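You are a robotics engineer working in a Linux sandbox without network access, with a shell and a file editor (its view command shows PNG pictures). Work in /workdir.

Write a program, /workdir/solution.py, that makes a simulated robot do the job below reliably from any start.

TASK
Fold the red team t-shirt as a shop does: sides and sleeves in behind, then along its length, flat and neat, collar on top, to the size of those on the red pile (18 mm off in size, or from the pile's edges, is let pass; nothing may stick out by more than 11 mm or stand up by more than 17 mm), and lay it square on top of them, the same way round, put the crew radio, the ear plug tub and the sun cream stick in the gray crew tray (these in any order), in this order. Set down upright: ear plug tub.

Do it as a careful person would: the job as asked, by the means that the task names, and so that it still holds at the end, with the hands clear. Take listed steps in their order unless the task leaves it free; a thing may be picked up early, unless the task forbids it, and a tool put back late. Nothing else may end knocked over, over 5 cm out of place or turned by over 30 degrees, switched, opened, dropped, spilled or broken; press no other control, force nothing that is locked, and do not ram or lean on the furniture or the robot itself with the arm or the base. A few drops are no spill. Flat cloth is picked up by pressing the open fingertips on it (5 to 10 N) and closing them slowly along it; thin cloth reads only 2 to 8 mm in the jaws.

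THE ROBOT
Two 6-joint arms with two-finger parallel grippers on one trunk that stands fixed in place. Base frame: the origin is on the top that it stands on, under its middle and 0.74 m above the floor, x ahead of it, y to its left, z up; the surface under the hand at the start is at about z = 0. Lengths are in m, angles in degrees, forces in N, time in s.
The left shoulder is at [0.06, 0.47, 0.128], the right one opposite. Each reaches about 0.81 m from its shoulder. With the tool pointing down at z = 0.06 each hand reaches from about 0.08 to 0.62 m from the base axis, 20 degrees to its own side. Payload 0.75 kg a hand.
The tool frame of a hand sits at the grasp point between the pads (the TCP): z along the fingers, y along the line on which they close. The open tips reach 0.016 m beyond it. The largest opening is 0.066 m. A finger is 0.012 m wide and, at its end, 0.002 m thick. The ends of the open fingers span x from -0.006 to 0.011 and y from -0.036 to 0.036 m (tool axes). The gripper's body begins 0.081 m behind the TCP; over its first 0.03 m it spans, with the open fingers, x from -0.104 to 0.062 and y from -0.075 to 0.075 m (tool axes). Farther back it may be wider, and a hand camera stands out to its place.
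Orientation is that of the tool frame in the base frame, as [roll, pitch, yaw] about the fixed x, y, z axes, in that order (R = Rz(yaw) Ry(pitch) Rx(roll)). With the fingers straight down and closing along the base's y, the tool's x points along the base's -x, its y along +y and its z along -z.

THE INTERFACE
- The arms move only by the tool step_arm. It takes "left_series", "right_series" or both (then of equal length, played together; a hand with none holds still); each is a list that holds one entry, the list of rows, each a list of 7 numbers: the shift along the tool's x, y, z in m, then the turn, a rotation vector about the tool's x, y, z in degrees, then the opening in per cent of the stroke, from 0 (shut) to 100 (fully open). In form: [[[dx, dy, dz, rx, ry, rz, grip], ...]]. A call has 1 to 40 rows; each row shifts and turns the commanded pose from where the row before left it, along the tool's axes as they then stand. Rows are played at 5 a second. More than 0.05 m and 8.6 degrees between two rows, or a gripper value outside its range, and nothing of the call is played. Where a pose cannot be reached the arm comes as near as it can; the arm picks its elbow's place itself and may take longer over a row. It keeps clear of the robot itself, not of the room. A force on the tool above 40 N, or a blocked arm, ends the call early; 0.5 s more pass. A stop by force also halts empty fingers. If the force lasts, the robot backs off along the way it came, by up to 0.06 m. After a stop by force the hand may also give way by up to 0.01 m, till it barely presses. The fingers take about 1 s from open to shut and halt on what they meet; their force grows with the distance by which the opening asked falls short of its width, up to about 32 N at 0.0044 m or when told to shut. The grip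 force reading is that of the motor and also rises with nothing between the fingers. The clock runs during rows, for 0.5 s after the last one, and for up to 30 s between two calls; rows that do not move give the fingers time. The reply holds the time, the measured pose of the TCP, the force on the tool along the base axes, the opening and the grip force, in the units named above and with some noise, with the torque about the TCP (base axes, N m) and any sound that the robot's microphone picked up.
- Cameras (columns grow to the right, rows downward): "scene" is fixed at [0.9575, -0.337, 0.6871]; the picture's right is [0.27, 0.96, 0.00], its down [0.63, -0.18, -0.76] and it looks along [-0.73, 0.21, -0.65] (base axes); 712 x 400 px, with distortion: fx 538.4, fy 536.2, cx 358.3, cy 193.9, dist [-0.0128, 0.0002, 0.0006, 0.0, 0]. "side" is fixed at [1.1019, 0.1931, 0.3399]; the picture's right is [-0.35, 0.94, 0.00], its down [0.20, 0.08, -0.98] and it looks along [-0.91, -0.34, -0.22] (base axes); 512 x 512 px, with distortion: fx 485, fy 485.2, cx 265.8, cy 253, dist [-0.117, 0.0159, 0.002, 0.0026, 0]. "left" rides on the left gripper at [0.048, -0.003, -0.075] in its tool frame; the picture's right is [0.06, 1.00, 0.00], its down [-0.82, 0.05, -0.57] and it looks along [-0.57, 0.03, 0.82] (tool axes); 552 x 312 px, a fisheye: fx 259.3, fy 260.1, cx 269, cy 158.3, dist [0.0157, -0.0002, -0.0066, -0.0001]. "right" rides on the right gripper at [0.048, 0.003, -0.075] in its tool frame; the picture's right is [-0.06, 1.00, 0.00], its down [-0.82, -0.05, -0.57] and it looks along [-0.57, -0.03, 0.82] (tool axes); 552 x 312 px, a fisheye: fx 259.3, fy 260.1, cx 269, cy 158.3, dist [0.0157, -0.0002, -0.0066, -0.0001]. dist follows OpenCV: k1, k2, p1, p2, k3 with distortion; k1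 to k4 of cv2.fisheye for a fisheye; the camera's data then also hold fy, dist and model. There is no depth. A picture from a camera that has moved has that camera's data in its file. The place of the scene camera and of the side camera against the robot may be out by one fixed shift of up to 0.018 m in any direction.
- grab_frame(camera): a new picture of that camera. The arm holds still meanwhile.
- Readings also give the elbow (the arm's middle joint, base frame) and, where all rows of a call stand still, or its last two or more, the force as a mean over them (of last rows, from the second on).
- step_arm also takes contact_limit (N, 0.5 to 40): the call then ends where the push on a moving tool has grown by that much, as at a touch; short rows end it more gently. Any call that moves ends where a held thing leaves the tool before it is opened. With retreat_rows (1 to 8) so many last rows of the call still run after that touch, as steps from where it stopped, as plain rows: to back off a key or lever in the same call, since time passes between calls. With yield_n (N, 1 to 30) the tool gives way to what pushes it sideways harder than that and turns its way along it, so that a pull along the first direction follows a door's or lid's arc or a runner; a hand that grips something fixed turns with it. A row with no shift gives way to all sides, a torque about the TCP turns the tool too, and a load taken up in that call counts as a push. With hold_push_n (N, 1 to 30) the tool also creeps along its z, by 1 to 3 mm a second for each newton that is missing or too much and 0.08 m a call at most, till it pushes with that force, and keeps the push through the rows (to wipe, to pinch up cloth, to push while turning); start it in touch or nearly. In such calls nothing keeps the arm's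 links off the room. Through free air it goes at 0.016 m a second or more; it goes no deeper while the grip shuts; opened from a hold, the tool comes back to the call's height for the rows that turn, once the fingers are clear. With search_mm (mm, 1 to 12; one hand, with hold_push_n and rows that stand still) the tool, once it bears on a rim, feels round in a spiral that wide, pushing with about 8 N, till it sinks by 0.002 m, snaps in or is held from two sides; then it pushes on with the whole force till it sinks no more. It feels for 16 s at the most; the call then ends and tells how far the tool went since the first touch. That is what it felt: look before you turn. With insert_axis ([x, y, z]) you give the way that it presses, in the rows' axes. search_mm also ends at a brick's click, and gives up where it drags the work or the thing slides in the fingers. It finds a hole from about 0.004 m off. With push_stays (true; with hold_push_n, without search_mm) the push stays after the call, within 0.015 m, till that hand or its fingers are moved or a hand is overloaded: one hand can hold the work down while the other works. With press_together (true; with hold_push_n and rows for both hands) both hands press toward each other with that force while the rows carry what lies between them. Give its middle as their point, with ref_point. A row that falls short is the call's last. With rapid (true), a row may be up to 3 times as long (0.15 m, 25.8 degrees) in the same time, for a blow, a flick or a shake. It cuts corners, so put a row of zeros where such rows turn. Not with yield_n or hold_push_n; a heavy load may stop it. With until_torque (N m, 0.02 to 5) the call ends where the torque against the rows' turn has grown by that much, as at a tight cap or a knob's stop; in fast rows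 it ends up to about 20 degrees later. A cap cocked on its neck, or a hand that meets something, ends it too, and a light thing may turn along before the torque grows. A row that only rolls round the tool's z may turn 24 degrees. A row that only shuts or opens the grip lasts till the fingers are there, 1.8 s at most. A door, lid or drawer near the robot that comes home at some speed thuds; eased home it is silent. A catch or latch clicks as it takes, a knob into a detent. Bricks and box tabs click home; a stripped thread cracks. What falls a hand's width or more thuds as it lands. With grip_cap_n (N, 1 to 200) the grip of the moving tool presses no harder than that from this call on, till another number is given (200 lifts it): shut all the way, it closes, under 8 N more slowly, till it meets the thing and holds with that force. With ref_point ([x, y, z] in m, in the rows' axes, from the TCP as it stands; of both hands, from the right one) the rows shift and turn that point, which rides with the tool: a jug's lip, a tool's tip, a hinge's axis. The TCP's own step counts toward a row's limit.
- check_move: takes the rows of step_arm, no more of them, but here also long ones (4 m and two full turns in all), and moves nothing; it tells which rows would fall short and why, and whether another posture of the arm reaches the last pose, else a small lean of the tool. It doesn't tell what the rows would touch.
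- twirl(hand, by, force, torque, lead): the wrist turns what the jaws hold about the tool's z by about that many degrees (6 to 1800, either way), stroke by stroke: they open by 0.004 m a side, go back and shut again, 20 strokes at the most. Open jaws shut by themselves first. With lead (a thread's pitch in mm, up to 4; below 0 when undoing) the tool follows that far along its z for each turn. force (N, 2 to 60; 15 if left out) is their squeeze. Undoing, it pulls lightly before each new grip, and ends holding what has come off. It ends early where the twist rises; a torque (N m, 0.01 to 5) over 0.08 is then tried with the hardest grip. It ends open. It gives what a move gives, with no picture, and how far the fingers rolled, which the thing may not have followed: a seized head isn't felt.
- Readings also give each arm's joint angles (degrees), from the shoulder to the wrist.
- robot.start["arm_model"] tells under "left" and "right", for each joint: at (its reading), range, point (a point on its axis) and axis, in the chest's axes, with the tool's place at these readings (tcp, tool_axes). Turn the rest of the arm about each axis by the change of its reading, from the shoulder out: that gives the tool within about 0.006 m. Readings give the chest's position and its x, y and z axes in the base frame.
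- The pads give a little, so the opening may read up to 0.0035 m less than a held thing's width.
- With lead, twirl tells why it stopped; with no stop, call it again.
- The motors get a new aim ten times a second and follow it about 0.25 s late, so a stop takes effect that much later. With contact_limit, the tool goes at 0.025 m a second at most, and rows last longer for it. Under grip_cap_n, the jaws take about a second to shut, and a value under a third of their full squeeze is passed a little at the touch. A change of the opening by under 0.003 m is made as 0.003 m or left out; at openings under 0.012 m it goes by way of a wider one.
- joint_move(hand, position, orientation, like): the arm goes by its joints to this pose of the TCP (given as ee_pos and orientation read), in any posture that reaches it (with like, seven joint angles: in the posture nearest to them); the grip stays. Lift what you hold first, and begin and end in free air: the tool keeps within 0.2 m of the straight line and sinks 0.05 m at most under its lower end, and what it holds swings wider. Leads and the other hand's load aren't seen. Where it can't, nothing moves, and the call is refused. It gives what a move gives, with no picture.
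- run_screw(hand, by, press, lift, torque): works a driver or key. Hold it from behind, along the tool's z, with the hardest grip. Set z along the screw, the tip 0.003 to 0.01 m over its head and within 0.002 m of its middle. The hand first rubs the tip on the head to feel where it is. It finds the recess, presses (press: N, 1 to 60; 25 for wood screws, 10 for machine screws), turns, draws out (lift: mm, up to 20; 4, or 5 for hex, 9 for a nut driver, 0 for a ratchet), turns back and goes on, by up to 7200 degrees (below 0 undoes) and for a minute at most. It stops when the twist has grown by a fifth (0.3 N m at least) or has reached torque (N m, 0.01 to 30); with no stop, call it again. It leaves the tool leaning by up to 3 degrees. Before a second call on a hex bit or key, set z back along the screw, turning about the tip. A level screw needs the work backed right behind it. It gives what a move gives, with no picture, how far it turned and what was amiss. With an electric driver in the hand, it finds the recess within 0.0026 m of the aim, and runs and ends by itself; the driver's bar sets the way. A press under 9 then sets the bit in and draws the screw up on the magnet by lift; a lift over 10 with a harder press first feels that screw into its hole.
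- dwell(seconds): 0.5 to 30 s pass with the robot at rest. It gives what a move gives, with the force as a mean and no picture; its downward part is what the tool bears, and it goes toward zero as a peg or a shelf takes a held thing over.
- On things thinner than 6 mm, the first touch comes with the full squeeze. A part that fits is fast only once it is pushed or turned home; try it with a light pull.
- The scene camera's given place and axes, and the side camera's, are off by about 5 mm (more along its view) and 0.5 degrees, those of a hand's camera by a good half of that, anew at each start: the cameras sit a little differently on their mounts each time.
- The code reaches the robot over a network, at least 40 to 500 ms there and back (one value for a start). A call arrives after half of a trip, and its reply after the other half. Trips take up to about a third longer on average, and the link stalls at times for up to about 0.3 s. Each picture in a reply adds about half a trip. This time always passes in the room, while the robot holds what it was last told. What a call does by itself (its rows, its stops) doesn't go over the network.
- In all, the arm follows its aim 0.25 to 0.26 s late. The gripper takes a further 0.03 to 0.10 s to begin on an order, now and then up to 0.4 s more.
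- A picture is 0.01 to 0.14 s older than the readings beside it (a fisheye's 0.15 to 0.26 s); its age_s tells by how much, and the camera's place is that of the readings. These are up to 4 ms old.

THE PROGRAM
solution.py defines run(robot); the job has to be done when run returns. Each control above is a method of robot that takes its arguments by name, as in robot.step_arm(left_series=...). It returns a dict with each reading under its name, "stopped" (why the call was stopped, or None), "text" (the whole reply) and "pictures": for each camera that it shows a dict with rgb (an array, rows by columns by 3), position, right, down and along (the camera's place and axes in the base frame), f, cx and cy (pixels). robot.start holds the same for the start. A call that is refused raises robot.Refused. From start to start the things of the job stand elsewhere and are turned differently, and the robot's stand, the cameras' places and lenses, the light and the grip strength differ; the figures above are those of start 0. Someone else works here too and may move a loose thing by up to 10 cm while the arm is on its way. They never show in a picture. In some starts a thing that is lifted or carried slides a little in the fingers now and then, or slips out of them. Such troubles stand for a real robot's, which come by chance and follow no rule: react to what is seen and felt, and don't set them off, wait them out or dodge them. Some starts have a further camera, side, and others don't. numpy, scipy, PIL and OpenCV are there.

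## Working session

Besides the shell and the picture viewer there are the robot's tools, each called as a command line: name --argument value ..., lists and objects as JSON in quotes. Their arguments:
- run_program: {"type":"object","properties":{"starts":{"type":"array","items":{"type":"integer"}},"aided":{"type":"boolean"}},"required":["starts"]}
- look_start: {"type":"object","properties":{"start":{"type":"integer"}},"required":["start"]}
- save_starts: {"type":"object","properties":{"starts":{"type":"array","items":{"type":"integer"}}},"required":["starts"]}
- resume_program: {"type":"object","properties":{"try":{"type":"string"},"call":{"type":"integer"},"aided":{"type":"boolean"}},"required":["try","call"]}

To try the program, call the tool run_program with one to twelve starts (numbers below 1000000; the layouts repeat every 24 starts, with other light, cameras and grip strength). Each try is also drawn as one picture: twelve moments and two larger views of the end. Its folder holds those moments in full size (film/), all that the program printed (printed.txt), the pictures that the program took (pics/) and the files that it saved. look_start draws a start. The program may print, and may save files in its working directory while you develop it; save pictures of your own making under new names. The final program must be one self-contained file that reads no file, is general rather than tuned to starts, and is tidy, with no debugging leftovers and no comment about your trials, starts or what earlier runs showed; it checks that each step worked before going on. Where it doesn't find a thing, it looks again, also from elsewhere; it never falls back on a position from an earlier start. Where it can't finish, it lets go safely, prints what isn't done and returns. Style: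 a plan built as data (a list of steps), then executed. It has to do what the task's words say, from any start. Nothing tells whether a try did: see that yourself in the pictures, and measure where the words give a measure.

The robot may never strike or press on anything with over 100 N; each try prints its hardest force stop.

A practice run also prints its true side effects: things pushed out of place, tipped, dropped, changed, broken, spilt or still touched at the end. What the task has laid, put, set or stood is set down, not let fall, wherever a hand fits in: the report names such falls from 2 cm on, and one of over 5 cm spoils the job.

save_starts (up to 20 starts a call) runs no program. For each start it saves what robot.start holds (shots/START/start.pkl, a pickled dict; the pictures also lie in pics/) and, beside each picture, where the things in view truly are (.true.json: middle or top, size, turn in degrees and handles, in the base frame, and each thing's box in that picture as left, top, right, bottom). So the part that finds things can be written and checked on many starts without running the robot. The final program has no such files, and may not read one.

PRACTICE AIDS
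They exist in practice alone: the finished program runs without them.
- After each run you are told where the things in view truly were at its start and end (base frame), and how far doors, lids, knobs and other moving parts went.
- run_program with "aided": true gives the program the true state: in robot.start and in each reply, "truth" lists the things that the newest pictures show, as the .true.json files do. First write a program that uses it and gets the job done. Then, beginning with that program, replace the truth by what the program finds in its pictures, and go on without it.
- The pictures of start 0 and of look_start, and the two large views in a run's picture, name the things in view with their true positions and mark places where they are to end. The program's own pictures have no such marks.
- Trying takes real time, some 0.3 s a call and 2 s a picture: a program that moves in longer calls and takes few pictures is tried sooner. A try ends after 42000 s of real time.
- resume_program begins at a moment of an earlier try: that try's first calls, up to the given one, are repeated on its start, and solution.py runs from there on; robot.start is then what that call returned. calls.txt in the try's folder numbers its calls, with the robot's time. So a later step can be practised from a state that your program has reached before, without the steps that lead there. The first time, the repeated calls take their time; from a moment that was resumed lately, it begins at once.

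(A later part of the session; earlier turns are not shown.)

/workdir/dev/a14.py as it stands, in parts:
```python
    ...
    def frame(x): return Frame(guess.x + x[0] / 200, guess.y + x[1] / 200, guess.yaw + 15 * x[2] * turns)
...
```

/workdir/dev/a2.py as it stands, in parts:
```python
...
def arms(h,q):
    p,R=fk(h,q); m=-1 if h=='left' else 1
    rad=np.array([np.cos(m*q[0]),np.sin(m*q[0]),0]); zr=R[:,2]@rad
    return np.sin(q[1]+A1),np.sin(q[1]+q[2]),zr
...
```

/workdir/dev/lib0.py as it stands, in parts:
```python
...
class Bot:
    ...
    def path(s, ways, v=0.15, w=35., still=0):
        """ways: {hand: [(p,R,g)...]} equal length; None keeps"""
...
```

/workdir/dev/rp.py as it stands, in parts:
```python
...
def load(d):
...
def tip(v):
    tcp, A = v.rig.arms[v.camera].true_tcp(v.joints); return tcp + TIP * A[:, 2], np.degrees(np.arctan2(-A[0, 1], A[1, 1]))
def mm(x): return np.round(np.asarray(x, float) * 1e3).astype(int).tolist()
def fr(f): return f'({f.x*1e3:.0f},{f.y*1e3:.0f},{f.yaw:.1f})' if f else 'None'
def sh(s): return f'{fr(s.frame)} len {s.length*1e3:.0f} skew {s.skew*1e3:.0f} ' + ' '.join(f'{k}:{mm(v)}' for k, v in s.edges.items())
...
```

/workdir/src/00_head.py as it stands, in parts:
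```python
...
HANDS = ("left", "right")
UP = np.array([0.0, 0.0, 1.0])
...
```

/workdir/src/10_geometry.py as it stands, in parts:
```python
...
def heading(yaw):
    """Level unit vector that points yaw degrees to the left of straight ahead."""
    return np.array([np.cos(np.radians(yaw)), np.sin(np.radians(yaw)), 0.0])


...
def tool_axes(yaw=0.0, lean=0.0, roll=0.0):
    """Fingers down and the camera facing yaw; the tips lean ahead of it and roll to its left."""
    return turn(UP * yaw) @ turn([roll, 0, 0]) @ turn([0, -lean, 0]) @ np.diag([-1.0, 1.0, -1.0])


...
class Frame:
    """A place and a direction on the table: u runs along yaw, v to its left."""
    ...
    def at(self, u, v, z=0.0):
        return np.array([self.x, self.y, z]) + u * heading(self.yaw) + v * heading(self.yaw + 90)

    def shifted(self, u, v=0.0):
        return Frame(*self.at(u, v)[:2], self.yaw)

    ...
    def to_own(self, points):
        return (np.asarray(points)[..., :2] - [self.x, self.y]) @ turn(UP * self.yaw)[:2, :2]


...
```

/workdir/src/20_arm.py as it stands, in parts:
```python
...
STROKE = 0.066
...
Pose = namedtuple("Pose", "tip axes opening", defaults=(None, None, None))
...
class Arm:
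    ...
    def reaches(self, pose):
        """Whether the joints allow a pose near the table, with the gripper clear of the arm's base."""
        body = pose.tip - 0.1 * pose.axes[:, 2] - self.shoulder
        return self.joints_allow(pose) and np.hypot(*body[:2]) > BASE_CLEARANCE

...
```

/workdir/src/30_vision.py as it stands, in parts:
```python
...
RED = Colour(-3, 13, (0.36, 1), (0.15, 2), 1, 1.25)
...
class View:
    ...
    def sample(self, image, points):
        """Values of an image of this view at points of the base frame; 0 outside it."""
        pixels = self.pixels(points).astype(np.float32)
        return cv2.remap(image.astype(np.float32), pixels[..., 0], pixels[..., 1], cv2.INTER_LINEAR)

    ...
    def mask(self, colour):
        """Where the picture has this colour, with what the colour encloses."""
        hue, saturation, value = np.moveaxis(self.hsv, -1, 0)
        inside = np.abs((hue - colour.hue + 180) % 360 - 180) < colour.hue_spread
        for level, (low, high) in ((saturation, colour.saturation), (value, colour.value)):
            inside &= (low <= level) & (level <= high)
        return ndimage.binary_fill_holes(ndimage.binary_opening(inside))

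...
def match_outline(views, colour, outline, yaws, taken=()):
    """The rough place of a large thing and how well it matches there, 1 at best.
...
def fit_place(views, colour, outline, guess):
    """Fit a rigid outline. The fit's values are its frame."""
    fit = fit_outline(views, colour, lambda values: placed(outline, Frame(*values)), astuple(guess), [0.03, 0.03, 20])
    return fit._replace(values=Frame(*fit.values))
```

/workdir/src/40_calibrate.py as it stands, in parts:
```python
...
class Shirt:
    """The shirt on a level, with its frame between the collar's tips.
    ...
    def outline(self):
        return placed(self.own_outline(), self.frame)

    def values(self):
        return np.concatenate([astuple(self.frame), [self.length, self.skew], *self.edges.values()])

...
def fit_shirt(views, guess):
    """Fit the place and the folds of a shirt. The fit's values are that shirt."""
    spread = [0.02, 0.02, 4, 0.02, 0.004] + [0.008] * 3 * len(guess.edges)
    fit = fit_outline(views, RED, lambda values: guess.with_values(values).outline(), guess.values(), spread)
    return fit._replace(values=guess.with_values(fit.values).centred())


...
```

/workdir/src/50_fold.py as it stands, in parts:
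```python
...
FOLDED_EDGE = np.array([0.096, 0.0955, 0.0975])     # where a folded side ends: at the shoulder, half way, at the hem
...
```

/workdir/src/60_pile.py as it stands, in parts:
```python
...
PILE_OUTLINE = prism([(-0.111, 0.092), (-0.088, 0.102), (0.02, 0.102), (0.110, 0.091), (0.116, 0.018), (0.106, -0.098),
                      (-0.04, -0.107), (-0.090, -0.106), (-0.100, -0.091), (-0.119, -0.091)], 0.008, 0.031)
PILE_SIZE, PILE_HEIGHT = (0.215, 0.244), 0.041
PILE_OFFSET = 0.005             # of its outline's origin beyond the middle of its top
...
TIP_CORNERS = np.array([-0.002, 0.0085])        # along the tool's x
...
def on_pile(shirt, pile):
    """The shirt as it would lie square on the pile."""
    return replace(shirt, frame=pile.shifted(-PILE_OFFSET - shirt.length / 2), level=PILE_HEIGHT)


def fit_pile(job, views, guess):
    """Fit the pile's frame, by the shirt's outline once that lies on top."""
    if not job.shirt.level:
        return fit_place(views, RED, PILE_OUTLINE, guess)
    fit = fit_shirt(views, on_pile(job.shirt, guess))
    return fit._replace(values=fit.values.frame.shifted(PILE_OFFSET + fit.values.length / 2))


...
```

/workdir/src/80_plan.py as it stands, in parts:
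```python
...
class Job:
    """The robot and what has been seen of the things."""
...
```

View /workdir/view/a.png

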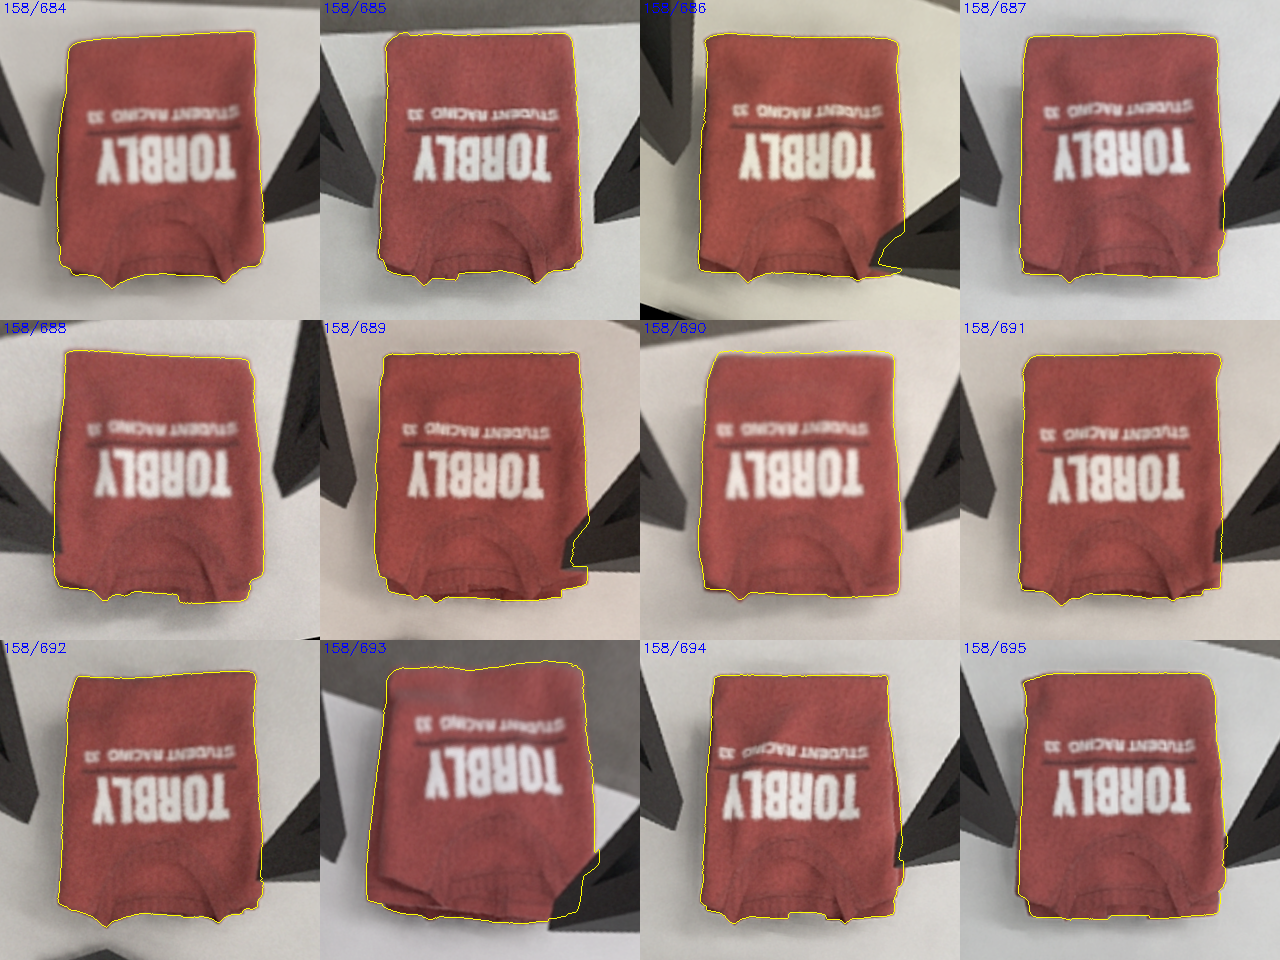

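View /workdir/view/zn.png

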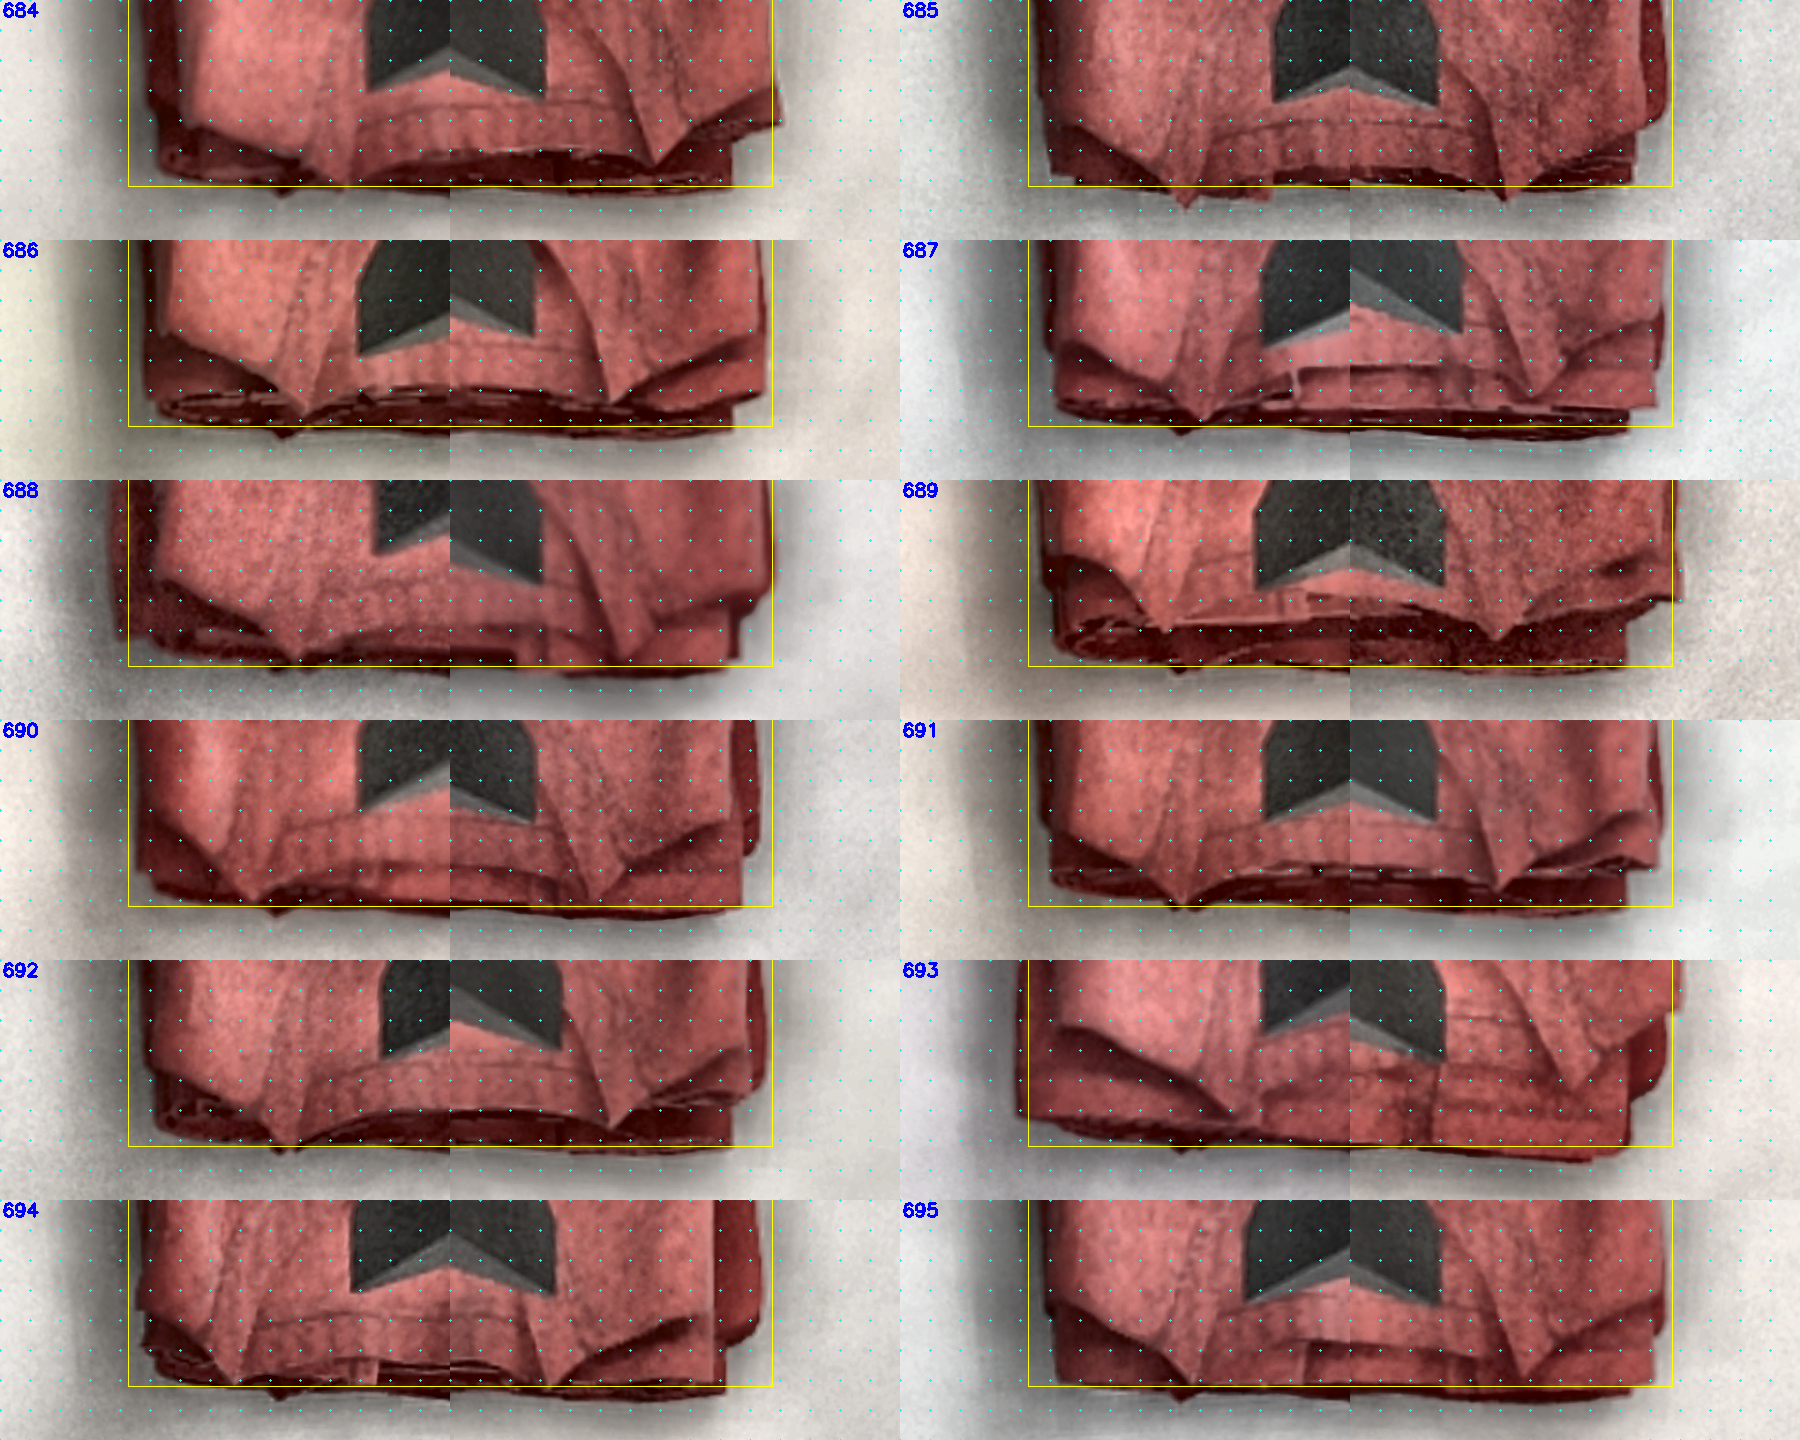

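```bash
cd /workdir; export OMP_NUM_THREADS=1; cat > dev/d693.py <<'E'
import sys; sys.path.insert(0,'/workdir/dev')
from rp import *
from tl import top
d='/workdir/runs/158_start693'
rig,views=load(d); V={v.n:v for v in views}
for v in views:
    if 108<v.n<310 and v.camera in HANDS: t,y=tip(v); print(v.n,v.camera,mm(t),round(y,1),end=' | ')
print()
for n in (112,119,125,131,137,143,149):
    q,_=match_outline([V[n]],RED,PILE_OUTLINE,range(-45,46,5)); f=fit_place([V[n]],RED,PILE_OUTLINE,q); print(n,fr(f.values),round(f.seen,2))
S=Shirt(Frame(0,0,0),.25,{1:FOLDED_EDGE,-1:FOLDED_EDGE})
for n in (193,201,207,213,218,224,230,235,241,304):
    q,_=match_outline([V[n]],RED,PILE_OUTLINE,range(-45,46,5)); f=fit_shirt([V[n]],on_pile(S,q)); print(n,fr(f.values.frame.shifted(PILE_OFFSET+f.values.length/2)),round(f.seen,2),sh(f.values))
ims=[cv2.imread(glob.glob(f'{d}/pics/{n}_*.png')[0]) for n in (149,158,159,164,177,178,193,201,207,213,224,304)]
cv2.imwrite('/workdir/view/b.png',np.vstack([np.hstack(ims[i:i+3]) for i in range(0,12,3)]))
E
time python3 dev/d693.py; cat src/80_plan.py src/90_run.py; cat dev/rs.py
```

```text
109 left [217, 199, 221] -89.8 | 110 right [217, -120, 220] 89.9 | 112 left [337, 478, 281] 1.3 | 119 left [359, 390, 276] -15.3 | 125 left [363, 337, 271] -23.9 | 131 left [388, 341, 269] -21.7 | 137 left [382, 273, 264] -31.9 | 143 left [373, 183, 253] -42.9 | 149 left [379, 156, 251] -45.0 | 152 left [326, 110, 109] -91.0 | 153 right [319, -40, 107] 88.8 | 158 left [605, 98, 61] -88.4 | 159 right [599, -49, 64] 84.3 | 164 left [360, 147, 202] -1.7 | 165 right [351, -80, 200] -1.8 | 177 left [361, 145, 204] -1.7 | 178 right [351, -79, 200] -1.5 | 193 left [365, 224, 259] -39.1 | 201 left [343, 283, 269] -33.2 | 207 left [355, 378, 277] -17.3 | 213 left [365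, 488, 278] 3.2 | 218 left [374, 466, 276] -1.2 | 224 left [372, 493, 275] 3.9 | 230 left [372, 478, 276] 1.2 | 235 left [375, 497, 275] 5.1 | 241 left [367, 478, 277] 1.3 | 247 left [371, 491, 276] 3.8 | 252 left [371, 478, 276] 1.1 | 258 left [374, 497, 276] 5.1 | 263 left [367, 479, 276] 1.7 | 269 left [371, 498, 278] 5.1 | 274 left [366, 481, 277] 1.3 | 280 left [366, 496, 277] 4.7 | 287 left [360, 503, 274] 5.9 | 293 left [368, 485, 275] 2.5 | 298 left [367, 489, 277] 3.3 | 304 left [366, 478, 276] 1.2 | 
112 (419,477,12.5) 0.95
119 (447,363,9.4) 0.95
125 (456,293,3.9) 0.95
131 (499,295,0.7) 0.92
137 (507,189,2.1) 0.89
143 (506,69,-2.7) 0.87
149 (504,27,-1.9) 0.88
193 (491,137,-1.5) 0.76 (363,140,-1.5) len 245 skew -4 1:[112, 101, 92] -1:[110, 106, 90]
201 (498,223,-10.9) 0.81 (372,247,-10.9) len 247 skew -9 1:[101, 96, 93] -1:[96, 108, 87]
207 (522,356,-16.2) 0.79 (398,392,-16.2) len 247 skew -8 1:[105, 96, 91] -1:[100, 107, 86]
213 (539,506,-1.3) 0.72 (410,509,-1.3) len 248 skew -6 1:[105, 96, 93] -1:[100, 107, 87]
218 (540,480,14.0) 0.81 (414,449,14.0) len 249 skew -8 1:[103, 97, 91] -1:[100, 104, 87]
224 (526,525,13.2) 0.75 (400,496,13.2) len 249 skew -6 1:[103, 98, 89] -1:[99, 105, 86]
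230 (539,482,16.2) 0.8 (415,446,16.2) len 248 skew -3 1:[113, 102, 88] -1:[113, 100, 89]
235 (521,532,13.3) 0.73 (396,502,13.3) len 249 skew -7 1:[103, 98, 89] -1:[99, 105, 85]
241 (537,485,18.2) 0.78 (414,445,18.2) len 249 skew -3 1:[112, 101, 88] -1:[112, 101, 89]
304 (512,478,18.4) 0.76 (389,437,18.4) len 250 skew -2 1:[114, 103, 89] -1:[112, 106, 88]
# ---------------------------------------------------------------- the plan

@dataclass
class Job:
    """The robot and what has been seen of the things."""
    rig: Rig
    shirt: Shirt = None
    shirt_views: list = None
    pile: Frame = None
    pile_home: Frame = None
    push_lift: float = 0.0          # of the fingertips, after they have caught on the table
    push_extra: float = 0.0         # added to the next push, after one that did not move the pile
    tray: Frame = None
    places: dict = field(default_factory=dict)


Step = namedtuple("Step", "name what action arguments needs")

PLAN = [
    Step("shirt", "find the open shirt", find_open_shirt, (), None),
    Step("pile", "find the pile", note_pile, (), "shirt"),
    Step("right", "fold the right side and sleeve in behind", fold_side, (-1,), "pile"),
    Step("left", "fold the left side and sleeve in behind", fold_side, (1,), "right"),
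    Step("length", "fold the shirt along its length", fold_length, (), "left"),
    Step("fetch", "bring the pile within reach of both hands", fetch_pile, (), "length"),
    Step("lay", "lay the shirt square on the pile", lay_on_pile, (), "fetch"),
    Step("smooth", "smooth the shirt flat", smooth_shirt, (), "lay"),
    Step("square", "bring the shirt's edges in line with the pile's", square_shirt, (), "smooth"),
    Step("return", "push the pile back to its place", return_pile, (), "length"),
    Step("stick", "put the sun cream stick in the tray", put_in_tray, (STICK,), "shirt"),
    Step("tub", "stand the ear plug tub in the tray", put_in_tray, (TUB,), "shirt"),
    Step("radio", "put the crew radio in the tray", put_in_tray, (RADIO,), "shirt"),
    Step("tray", "see that all three are in the tray", check_tray, (), "shirt"),
]


def let_go(rig):
    """Lower what the hands hold, open them and bring them clear."""
    for hand, arm in rig.arms.items():
        try:
            if arm.pose.opening == 0 and rig.width(hand) >= CLOTH_IN_JAWS:
                rig.play(rig.route({hand: [Pose(arm.pose.tip * [1, 1, 0] + 0.01 * UP)]}, speed=0.05), contact_limit=12)
            raise_hand(rig, hand)
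            rig.jump(hand, arm.rest_pose)
        except (Failed, rig.robot.Refused) as trouble:
            print(f"The {hand} hand could not be brought clear: {trouble}")


def perform(job, step, tries=3):
    try:
        step.action(job, *step.arguments)
    except Moved:
        if tries == 1:
            raise
        perform(job, step, tries - 1)


def run(robot):
    job, done = Job(Rig(robot)), {None}
    for step in PLAN:
        if step.needs not in done:
            print(f"Not done: {step.what}")
            continue
        try:
            perform(job, step)
            done.add(step.name)
        except (Failed, robot.Refused) as trouble:
            print(f"Not done: {step.what} ({trouble})")
            let_go(job.rig)
# rs.py N: return_pile on a noisy model of pushing
import sys; sys.path.insert(0,'/workdir/dev')
from rt import *
import pickle, os
import rp
G=return_pile.__globals__
def get(d):
    rig,S,home,T=track(d); return {h:a.errors for h,a in rig.arms.items()},astuple(home),astuple(T[0])
class R:
    def __init__(s,e):
        s.arms={h:Arm(h) for h in HANDS}
        for h in HANDS: s.arms[h].errors=e[h]
    def park(s,*a): pass
def sim(seed):
    r=np.random.default_rng(seed); e,_,t0=DATA[r.integers(len(DATA))]; home=DATA[r.integers(len(DATA))][1]
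    job=Job(R(e)); job.pile=Frame(*(np.array(t0)+r.normal(0,[.006,.006,2]))); job.pile_home=Frame(*home); job.shirt=Shirt(job.pile,level=.04); log=[fr(job.pile)]
    def push_pile(job,face,push,longest=.12):
        share=min(1,longest/max(push.length,.001))
        push=push._replace(length=share*push.length,last=push.first+share*(push.last-push.first))
        found=pushing_way(job,face,push)
        if not found: raise Failed('no hand')
        hand,(start,*way)=found; p=job.pile; f=Frame(p.x,p.y,p.yaw+face.way); c=f.to_own(way[0].tip); yaw=f.yaw
        k=1+r.normal(0,.2); b=r.normal(0,.3)
        for a,z in zip(way,way[1:]):
            d=(z.tip-a.tip)[:2]; L=np.hypot(*d); sl=np.radians((np.degrees(np.arctan2(d[1],d[0]))-yaw+180)%360-180)
            yaw+=np.degrees(L*(np.clip(k*(-c[1]-face.depth*np.tan(np.clip(sl,-.3,.3)))/TURNING_ARM,-4.5,4.5)+b))
        m=Frame(*way[-1].tip[:2],yaw).at(*-c)
        job.pile=Frame(*(m[:2]+r.normal(0,.003,2)),yaw-face.way+r.normal(0,1)); log.append(f'{hand[0]}{face.way}/{-c[1]*1e3:.0f} {fr(job.pile)}')
    G['push_pile']=push_pile
    try: return_pile(job); res='ok'
    except Failed as x: res=str(x)
    return res,len(log)-1,np.hypot(job.pile.x-home[0],job.pile.y-home[1])*1e3,job.pile.yaw-home[2],fr(job.pile_home),log
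if __name__=='__main__':
    if not os.path.exists('/workdir/dev/rs.pkl'):
        pickle.dump(Pool(4).map(get,[d for a in ('133','134','140') for d in sorted(glob.glob(f'/workdir/runs/{a}*'))]),open('/workdir/dev/rs.pkl','wb'))
    DATA=pickle.load(open('/workdir/dev/rs.pkl','rb'))
    O=Pool(4).map(sim,range(int(sys.argv[1])))
    from collections import Counter
    print(Counter(o[0] for o in O),'pushes',np.percentile([o[1] for o in O],[50,90,100]),'err',np.percentile([o[2] for o in O if o[0]!='no hand'],[50,90,99,100]).round(),'yaw',np.percentile([abs(o[3]) for o in O if o[0]!='no hand'],[50,90,99,100]).round(),'near',sum(any(l[1:3]=='0/' for l in o[5]) for o in O))
    for o in [o for o in O if o[0]!='ok' or o[2]>30][:5]: print(o[0],round(o[2]),o[4],*o[5])
real	0m4.675s
user	0m4.469s
sys	0m0.255s
```

View /workdir/view/b.png

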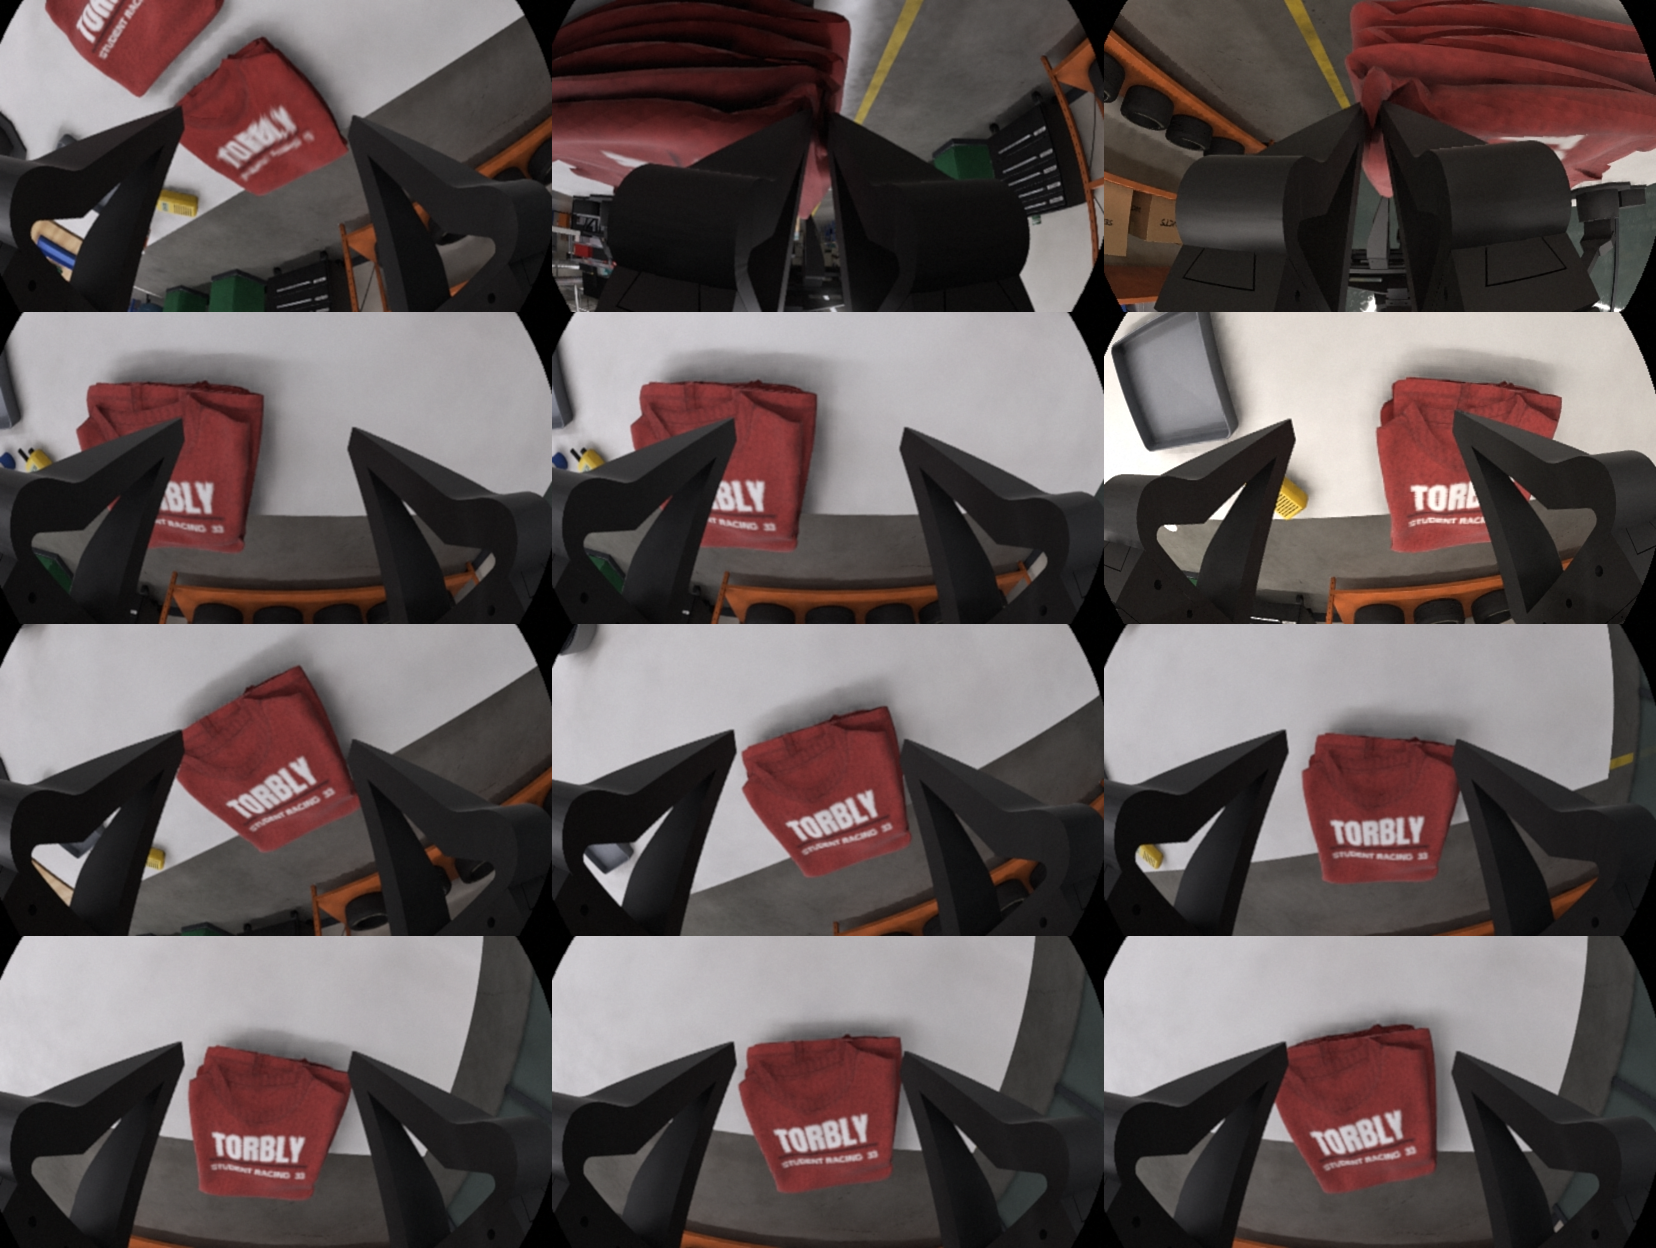

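```bash
cd /workdir && cat src/50_fold.py | sed -n 1,400p | grep -n -A42 "def set_by_print" ; grep -n "FOLDED_LENGTH\|LETTERS_TO" src/*.py; cat dev/ed.py
```

```text
154:def set_by_print(job, line, level, distance, leeway):
155-    """A line across the shirt, with each hand's place on it moved within leeway to this distance beyond the letters.
156-
157-    The cloth stretches and shears within its outline, so the print tells better where its weave runs.
158-    """
159-    left, right = np.clip(letters_offset(job.shirt_views, line.shifted(-distance), level, [GRIP_ASIDE, -GRIP_ASIDE]), *leeway)
160-    return replace(line.shifted((left + right) / 2), yaw=line.yaw + np.degrees((right - left) / (2 * GRIP_ASIDE)))
161-
162-
163-def fold_length(job):
164-    """Lift the shirt across its middle, draw the lower half in behind the upper one and lay the fold down again."""
165-    rig, shirt, frame = job.rig, job.shirt, job.shirt.frame
166-    line = set_by_print(job, frame.shifted(FOLDED_LENGTH), 0.012, LETTERS_TO_FOLD, (-0.006, 0.006))
167-    pinch(job, across(rig, line, 0, CLOTH_Z), 0.05)
168-    carry(rig, [across(rig, replace(line, yaw=frame.yaw), along, z, 0.002) for along, z in GATHERING_STROKE], speed=0.17)
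169-    leave_fold(rig, heading(frame.yaw))
170-    edges = {side: shirt.edge(side, np.linspace(SHOULDER_U, FOLDED_LENGTH, 3)) + 0.002 for side in shirt.edges}
171-    find_shirt(job, Shirt(frame.shifted(0.01), FOLDED_LENGTH - 0.01, edges))
172-
173-
src/50_fold.py:3:FOLDED_LENGTH = 0.251
src/50_fold.py:4:LETTERS_TO_FOLD = 0.087         # from the print's small letters
src/50_fold.py:166:    line = set_by_print(job, frame.shifted(FOLDED_LENGTH), 0.012, LETTERS_TO_FOLD, (-0.006, 0.006))
src/50_fold.py:170:    edges = {side: shirt.edge(side, np.linspace(SHOULDER_U, FOLDED_LENGTH, 3)) + 0.002 for side in shirt.edges}
src/50_fold.py:171:    find_shirt(job, Shirt(frame.shifted(0.01), FOLDED_LENGTH - 0.01, edges))
src/60_pile.py:180:LETTERS_TO_GRIP = 0.066         # from the print's small letters to that line
src/60_pile.py:223:    line = set_by_print(job, line, 0.028, LETTERS_TO_GRIP, np.minimum((-0.003, 0.007), room - shirt.length - 0.012))
def edit(p, *pairs):
    s = open(p).read()
    for a, b in pairs:
        assert s.count(a) == 1, (p, a, s.count(a))
        s = s.replace(a, b)
    open(p, 'w').write(s)
```

```bash
cd /workdir; export OMP_NUM_THREADS=1; cat > dev/d693b.py <<'E'
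import sys; sys.path.insert(0,'/workdir/dev')
from rp import *
d='/workdir/runs/158_start693'
rig,views=load(d); V={v.n:v for v in views}
pile=Frame(.504,.027,-1.9)
for n,s in ((164,1),(165,-1),(177,1),(178,-1)):
    v=V[n]; asides=np.arange(0.06,0.2,0.001); us=np.arange(-0.16,0.03,0.005)
    out=[]
    for dx in (0,.001,.002,.003,.004):
        g=[[pile.at(u+dx,s*a,PILE_HEIGHT+0.017) for a in asides] for u in us]; m=v.sample(v.mask(RED),g)>0.5
        out.append((mm(np.max(asides*m)),int(m[:,70:].sum())))
    print(n,out)
S=on_pile(Shirt(pile,.244,{1:FOLDED_EDGE,-1:FOLDED_EDGE}),pile)
for pr in ((164,165),(177,178)):
    f=fit_shirt([V[n] for n in pr],S); S=f.values; al=pile.shifted(-PILE_OFFSET-.01).to_own(S.outline())[:,0]; print(pr,round(f.seen,2),mm([al.min(),al.max()]),sh(S))
arm=rig.arms['left']
for p in (Frame(.539,.506,-1.3),Frame(.540,.480,14),Frame(.526,.525,13),Frame(.512,.478,18),Frame(.50,.478,12),Frame(.48,.478,12),Frame(.46,.478,12)):
    for gap in (.03,.015):
        yaw=p.yaw+178; foot=p.at(0,0,.002)-(.127+gap)*heading(yaw)
        ok=[l for l in range(-20,51,2) if arm.reaches(Pose(foot-min(TIP_CORNERS*tool_axes(yaw-180,-l)[2,0])*UP,tool_axes(yaw-180,-l),STROKE))]
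        print(fr(p),gap,'max lean',max(ok,default=None),end=' | ')
    print()
E
python3 dev/d693b.py; grep -n -A22 "def reaches" src/20_arm.py; grep -n -A14 "def mask" src/30_vision.py; grep -n "^RED" src/*.py
```

```text
164 [(112, 0), (112, 0), (112, 0), (112, 0), (112, 0)]
165 [(108, 0), (108, 0), (108, 0), (108, 0), (108, 0)]
177 [(112, 0), (111, 0), (111, 0), (112, 0), (112, 0)]
178 [(110, 0), (110, 0), (110, 0), (110, 0), (110, 0)]
(164, 165) 0.85 [-124, 124] (366,35,-2.1) len 235 skew 12 1:[111, 102, 90] -1:[110, 106, 88]
(177, 178) 0.78 [-127, 73] (366,40,-5.0) len 189 skew 2 1:[106, 105, 99] -1:[102, 113, 95]
(539,506,-1.3) 0.03 max lean -14 | (539,506,-1.3) 0.015 max lean -10 | 
(540,480,14.0) 0.03 max lean -14 | (540,480,14.0) 0.015 max lean -10 | 
(526,525,13.0) 0.03 max lean -12 | (526,525,13.0) 0.015 max lean -8 | 
(512,478,18.0) 0.03 max lean -6 | (512,478,18.0) 0.015 max lean -2 | 
(500,478,12.0) 0.03 max lean -4 | (500,478,12.0) 0.015 max lean 0 | 
(480,478,12.0) 0.03 max lean 2 | (480,478,12.0) 0.015 max lean 6 | 
(460,478,12.0) 0.03 max lean 6 | (460,478,12.0) 0.015 max lean 10 | 
75:    def reaches(self, pose):
76-        """Whether the joints allow a pose near the table, with the gripper clear of the arm's base."""
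77-        body = pose.tip - 0.1 * pose.axes[:, 2] - self.shoulder
78-        return self.joints_allow(pose) and np.hypot(*body[:2]) > BASE_CLEARANCE
79-
80-    def within_reach(self, pose):
81-        """The pose, tilted about the fingertips just as far as it takes to reach it."""
82-        outward = unit(pose.tip - self.shoulder)
83-        for _ in range(360):
84-            if self.joints_allow(pose):
85-                return pose
86-            pose = pose._replace(axes=turn(0.25 * unit(np.cross(pose.axes[:, 2], outward))) @ pose.axes)
87-        raise Failed(f"the {self.name} hand cannot reach {np.round(pose.tip, 2)}")
88-
89-    def lean_to_reach(self, tip, yaw):
90-        """The least lean with which the fingertips get to tip, or else come nearest."""
91-        return min(range(46), key=lambda lean: max(self.stretch(tip, tool_axes(yaw, lean)), WRIST_REACH - 0.008))
92-
93-    def aim_for(self, q):
94-        """The TCP pose to command so that the joints come to rest at q despite sag and friction."""
95-        upper, forearm = np.sin(np.radians([q[1] + ELBOW_OFFSET, q[1] + q[2]]))
96-        direction = self.forward(q)[1][:, 2]
97-        ahead, aside = direction @ heading(q[0]), direction @ heading(q[0] + 90)
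85:    def mask(self, colour):
86-        """Where the picture has this colour, with what the colour encloses."""
87-        hue, saturation, value = np.moveaxis(self.hsv, -1, 0)
88-        inside = np.abs((hue - colour.hue + 180) % 360 - 180) < colour.hue_spread
89-        for level, (low, high) in ((saturation, colour.saturation), (value, colour.value)):
90-            inside &= (low <= level) & (level <= high)
91-        return ndimage.binary_fill_holes(ndimage.binary_opening(inside))
92-
93-    def edge(self, colour):
94-        """Pixels, to a fraction, where a colour ends against something paler, and their outward ways."""
95-        mask = self.mask(colour)
96-        contours = cv2.findContours(mask.astype(np.uint8), cv2.RETR_EXTERNAL, cv2.CHAIN_APPROX_NONE)[0]
97-        pixels = np.vstack([np.zeros((0, 2), int)] + [c[:, 0] for c in contours if len(c) > 30])
98-        slope = np.gradient(cv2.GaussianBlur(mask.astype(np.float32), (0, 0), 2.0))
99-        outward = -unit(np.stack(slope[::-1], -1)[pixels[:, 1], pixels[:, 0]])
src/30_vision.py:4:RED = Colour(-3, 13, (0.36, 1), (0.15, 2), 1, 1.25)
```

```bash
cd /workdir && export OMP_NUM_THREADS=1; cat > dev/d693c.py <<'E'
import sys; sys.path.insert(0,'/workdir/dev')
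from rp import *
d='/workdir/runs/158_start693'
rig,views=load(d); V={v.n:v for v in views}
pile=Frame(.504,.027,-1.9)
S0=S=on_pile(Shirt(pile,.244,{1:FOLDED_EDGE,-1:FOLDED_EDGE}),pile)
for pr in ((164,165),(177,178)): S=fit_shirt([V[n] for n in pr],S).values
f=fit_shirt([V[177],V[178]],S0); print('from nominal',round(f.seen,2),sh(f.values))
for n,g in ((193,(.491,.137,-1.5)),(201,(.485,.223,-5)),(207,(.50,.356,-10)),(213,(.5,.506,5)),(218,(.52,.48,14)),(224,(.51,.525,13))):
    o=[]
    for s in (S,S0):
        job=Job(rig); job.shirt=s; f=fit_pile(job,[V[n]],Frame(*g)); o.append(f'{fr(f.values)} {f.seen:.2f}')
    print(n,'kept shape',o[0],'| nominal shape',o[1])
E
python3 dev/d693c.py; grep -n -B1 -A32 "^def fit_shirt" src/*.py | cut -d- -f3- ; sed -n 99,175p src/30_vision.py; grep -n "FOLDED_EDGE" src/*.py
```

```text
from nominal 0.9 (366,34,-1.7) len 247 skew -5 1:[111, 101, 89] -1:[107, 109, 85]
193 kept shape (444,139,-5.1) 0.57 | nominal shape (491,137,-1.3) 0.77
201 kept shape (444,231,-15.4) 0.55 | nominal shape (498,223,-10.9) 0.80
207 kept shape (467,373,-24.1) 0.50 | nominal shape (522,356,-16.1) 0.80
213 kept shape (481,507,-8.2) 0.58 | nominal shape (539,506,-1.3) 0.71
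218 kept shape (480,464,8.0) 0.61 | nominal shape (540,478,15.2) 0.79
224 kept shape (471,512,8.3) 0.56 | nominal shape (526,525,13.2) 0.74

src/40_calibrate.py:64:def fit_shirt(views, guess):
    """Fit the place and the folds of a shirt. The fit's values are that shirt."""
    spread = [0.02, 0.02, 4, 0.02, 0.004] + [0.008] * 3 * len(guess.edges)
    fit = fit_outline(views, RED, lambda values: guess.with_values(values).outline(), guess.values(), spread)
    return fit._replace(values=guess.with_values(fit.values).centred())


def find_shirt(job, expected):
    """Look at the shirt from both sides, and from elsewhere if need be, and note how it lies."""
    rig, views = job.rig, []
    for shift, height, yaw in ((0, 0.22, 90), (-0.08, 0.26, 50), (0.06, 0.18, 100)):
        poses = {}
        for hand, arm in rig.arms.items():
            v = 0.06 + (expected.edges[arm.side][1] if arm.side in expected.edges else BODY_HALF_WIDTH)
            poses[hand] = Pose(expected.frame.at(expected.length / 2 + shift, arm.side * v, height),
                               tool_axes(expected.frame.yaw - arm.side * yaw, 8), STROKE)
        views += look_from(rig, poses)
        fit = fit_shirt(views, expected)
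        if fit.seen < 0.6:
            yaws = expected.frame.yaw + np.arange(-20, 21, 4)
            frame, _ = match_outline(views, RED, expected.own_outline(), yaws, [placed(PILE_OUTLINE, job.pile)])
            fit = fit_shirt(views, replace(expected, frame=frame))
        if fit.seen >= 0.6:
            job.shirt, job.shirt_views = fit.values, views
            return job.shirt
    raise Failed("the shirt does not have the outline that it should have")


def letters_offset(views, line, level, asides):
    """How far the print's row of small letters lies beyond a line, at these places along it. 0 if it is not seen."""
    u, v = np.meshgrid(np.arange(-0.014, 0.018, 0.001), np.arange(-0.085, 0.086, 0.001))
    grid = np.dstack([line.to_table(np.dstack([u, v])), np.full_like(u, level)])
    white = sum(view.sample(view.mask(RED) & (view.hsv[..., 1] < RED.saturation[0]) & (view.rgb[..., 1] > 0.4), grid)
        outward = -unit(np.stack(slope[::-1], -1)[pixels[:, 1], pixels[:, 0]])
        steps = np.arange(-5, 6.01, 0.25)
        across = pixels[:, None] + steps[:, None] * outward[:, None]
        light = ndimage.map_coordinates(self.rgb[..., colour.dark_channel], [across[..., 1], across[..., 0]], order=1)
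        inside, outside = light[:, :8], light[:, -10:]
        clear = ((outside.mean(1) > np.maximum(0.33, colour.contrast * inside.mean(1))) & (inside.min(1) > 0)
                 & (outside.min(1) > 0.8 * outside.mean(1)))
        rise = np.gradient(light, axis=1)
        rise = np.maximum(rise - 0.5 * rise.max(1, keepdims=True), 0)
        return (pixels + outward * ((rise * steps).sum(1) / (rise.sum(1) + 1e-9))[:, None])[clear], outward[clear]


def look_from(rig, poses):
    """Bring the hands to these poses and take a picture with each."""
    rig.move({hand: [pose] for hand, pose in poses.items()}, speed=TRAVEL, rest=2)
    return [rig.look(hand) for hand in poses]


# ---------------------------------------------------------------- outlines
# An outline has one row for each corner, clockwise as seen from above:
# its place, and the lowest and highest level at which the thing is that wide.

Fit = namedtuple("Fit", "values misfit seen")


def prism(corners, low, high):
    return np.c_[corners, np.broadcast_to([low, high], (len(corners), 2))]


def placed(outline, frame):
    return np.c_[frame.to_table(outline[:, :2]), outline[:, 2:]]


def match_outline(views, colour, outline, yaws, taken=()):
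    """The rough place of a large thing and how well it matches there, 1 at best.

    It is not sought inside the outlines that other things have taken.
    """
    step, corner, half = 0.005, np.array([-0.5, -1.2]), 110
    x, y = np.meshgrid(corner[0] + step * np.arange(360), corner[1] + step * np.arange(480), indexing="ij")
    grid = np.stack([x, y, np.full_like(x, outline[:, 3].mean())], -1)
    evidence = np.clip(sum(view.sample(np.where(view.mask(colour), 1, -1 * view.pale()), grid) for view in views), -1, 1)

    def filled(image, cells, value):
        return cv2.fillPoly(image, [np.round(cells[:, ::-1]).astype(np.int32)], value)

    for other in taken:
        filled(evidence, (other[:, :2] - corner) / step, -1)
    matches = []
    for yaw in yaws:
        inside = filled(np.zeros((2 * half, 2 * half), np.float32), placed(outline, Frame(0, 0, yaw))[:, :2] / step + half, 1)
        template = 2 * inside - cv2.dilate(inside, np.ones((9, 9), np.uint8))
        scores = cv2.matchTemplate(evidence, template, cv2.TM_CCORR) / np.abs(template).sum()
        cell = np.array(np.unravel_index(scores.argmax(), scores.shape))
        matches.append((Frame(*(corner + step * (cell + half)), yaw), scores.max()))
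    return max(matches, key=lambda match: match[1])


def fit_outline(views, colour, outline_for, start, spread):
    """Fit the values of outline_for to where the colour ends in the views.

    Also gives the median misfit in mm and the share of the outline that is seen where it should be.
    """
    level, edges = outline_for(start)[:, 2:].mean(), []
    for view in views:
        pixels, outward = view.edge(colour)
        rays = view.rays(pixels)
        points = view.on_level(rays, level)
        outward = unit(view.on_level(view.rays(pixels + outward), level) - points)
        keep = rays @ view.place()[1][2] < -0.5
        edges.append((view, rays[keep], points[keep], outward[keep]))

    def normals(outline):
        return unit(np.roll(outline, -1, 0) - outline)[:, 1::-1] * [-1, 1]

    def pairs_at(values):
        outline = outline_for(values)
src/50_fold.py:7:FOLDED_EDGE = np.array([0.096, 0.0955, 0.0975])     # where a folded side ends: at the shoulder, half way, at the hem
src/50_fold.py:116:        line = line + np.clip((FOLDED_EDGE - shirt.edges[-side])[::2], -0.008, 0.008) - UNROLLING * (drag - 0.04)
src/50_fold.py:140:    find_shirt(job, replace(shirt, frame=frame.shifted(0, side * (drag + CREEP)), edges={**shirt.edges, side: FOLDED_EDGE}))
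src/60_pile.py:233:    job.shirt = on_pile(replace(shirt, edges=dict.fromkeys(shirt.edges, FOLDED_EDGE), skew=0), job.pile)
```

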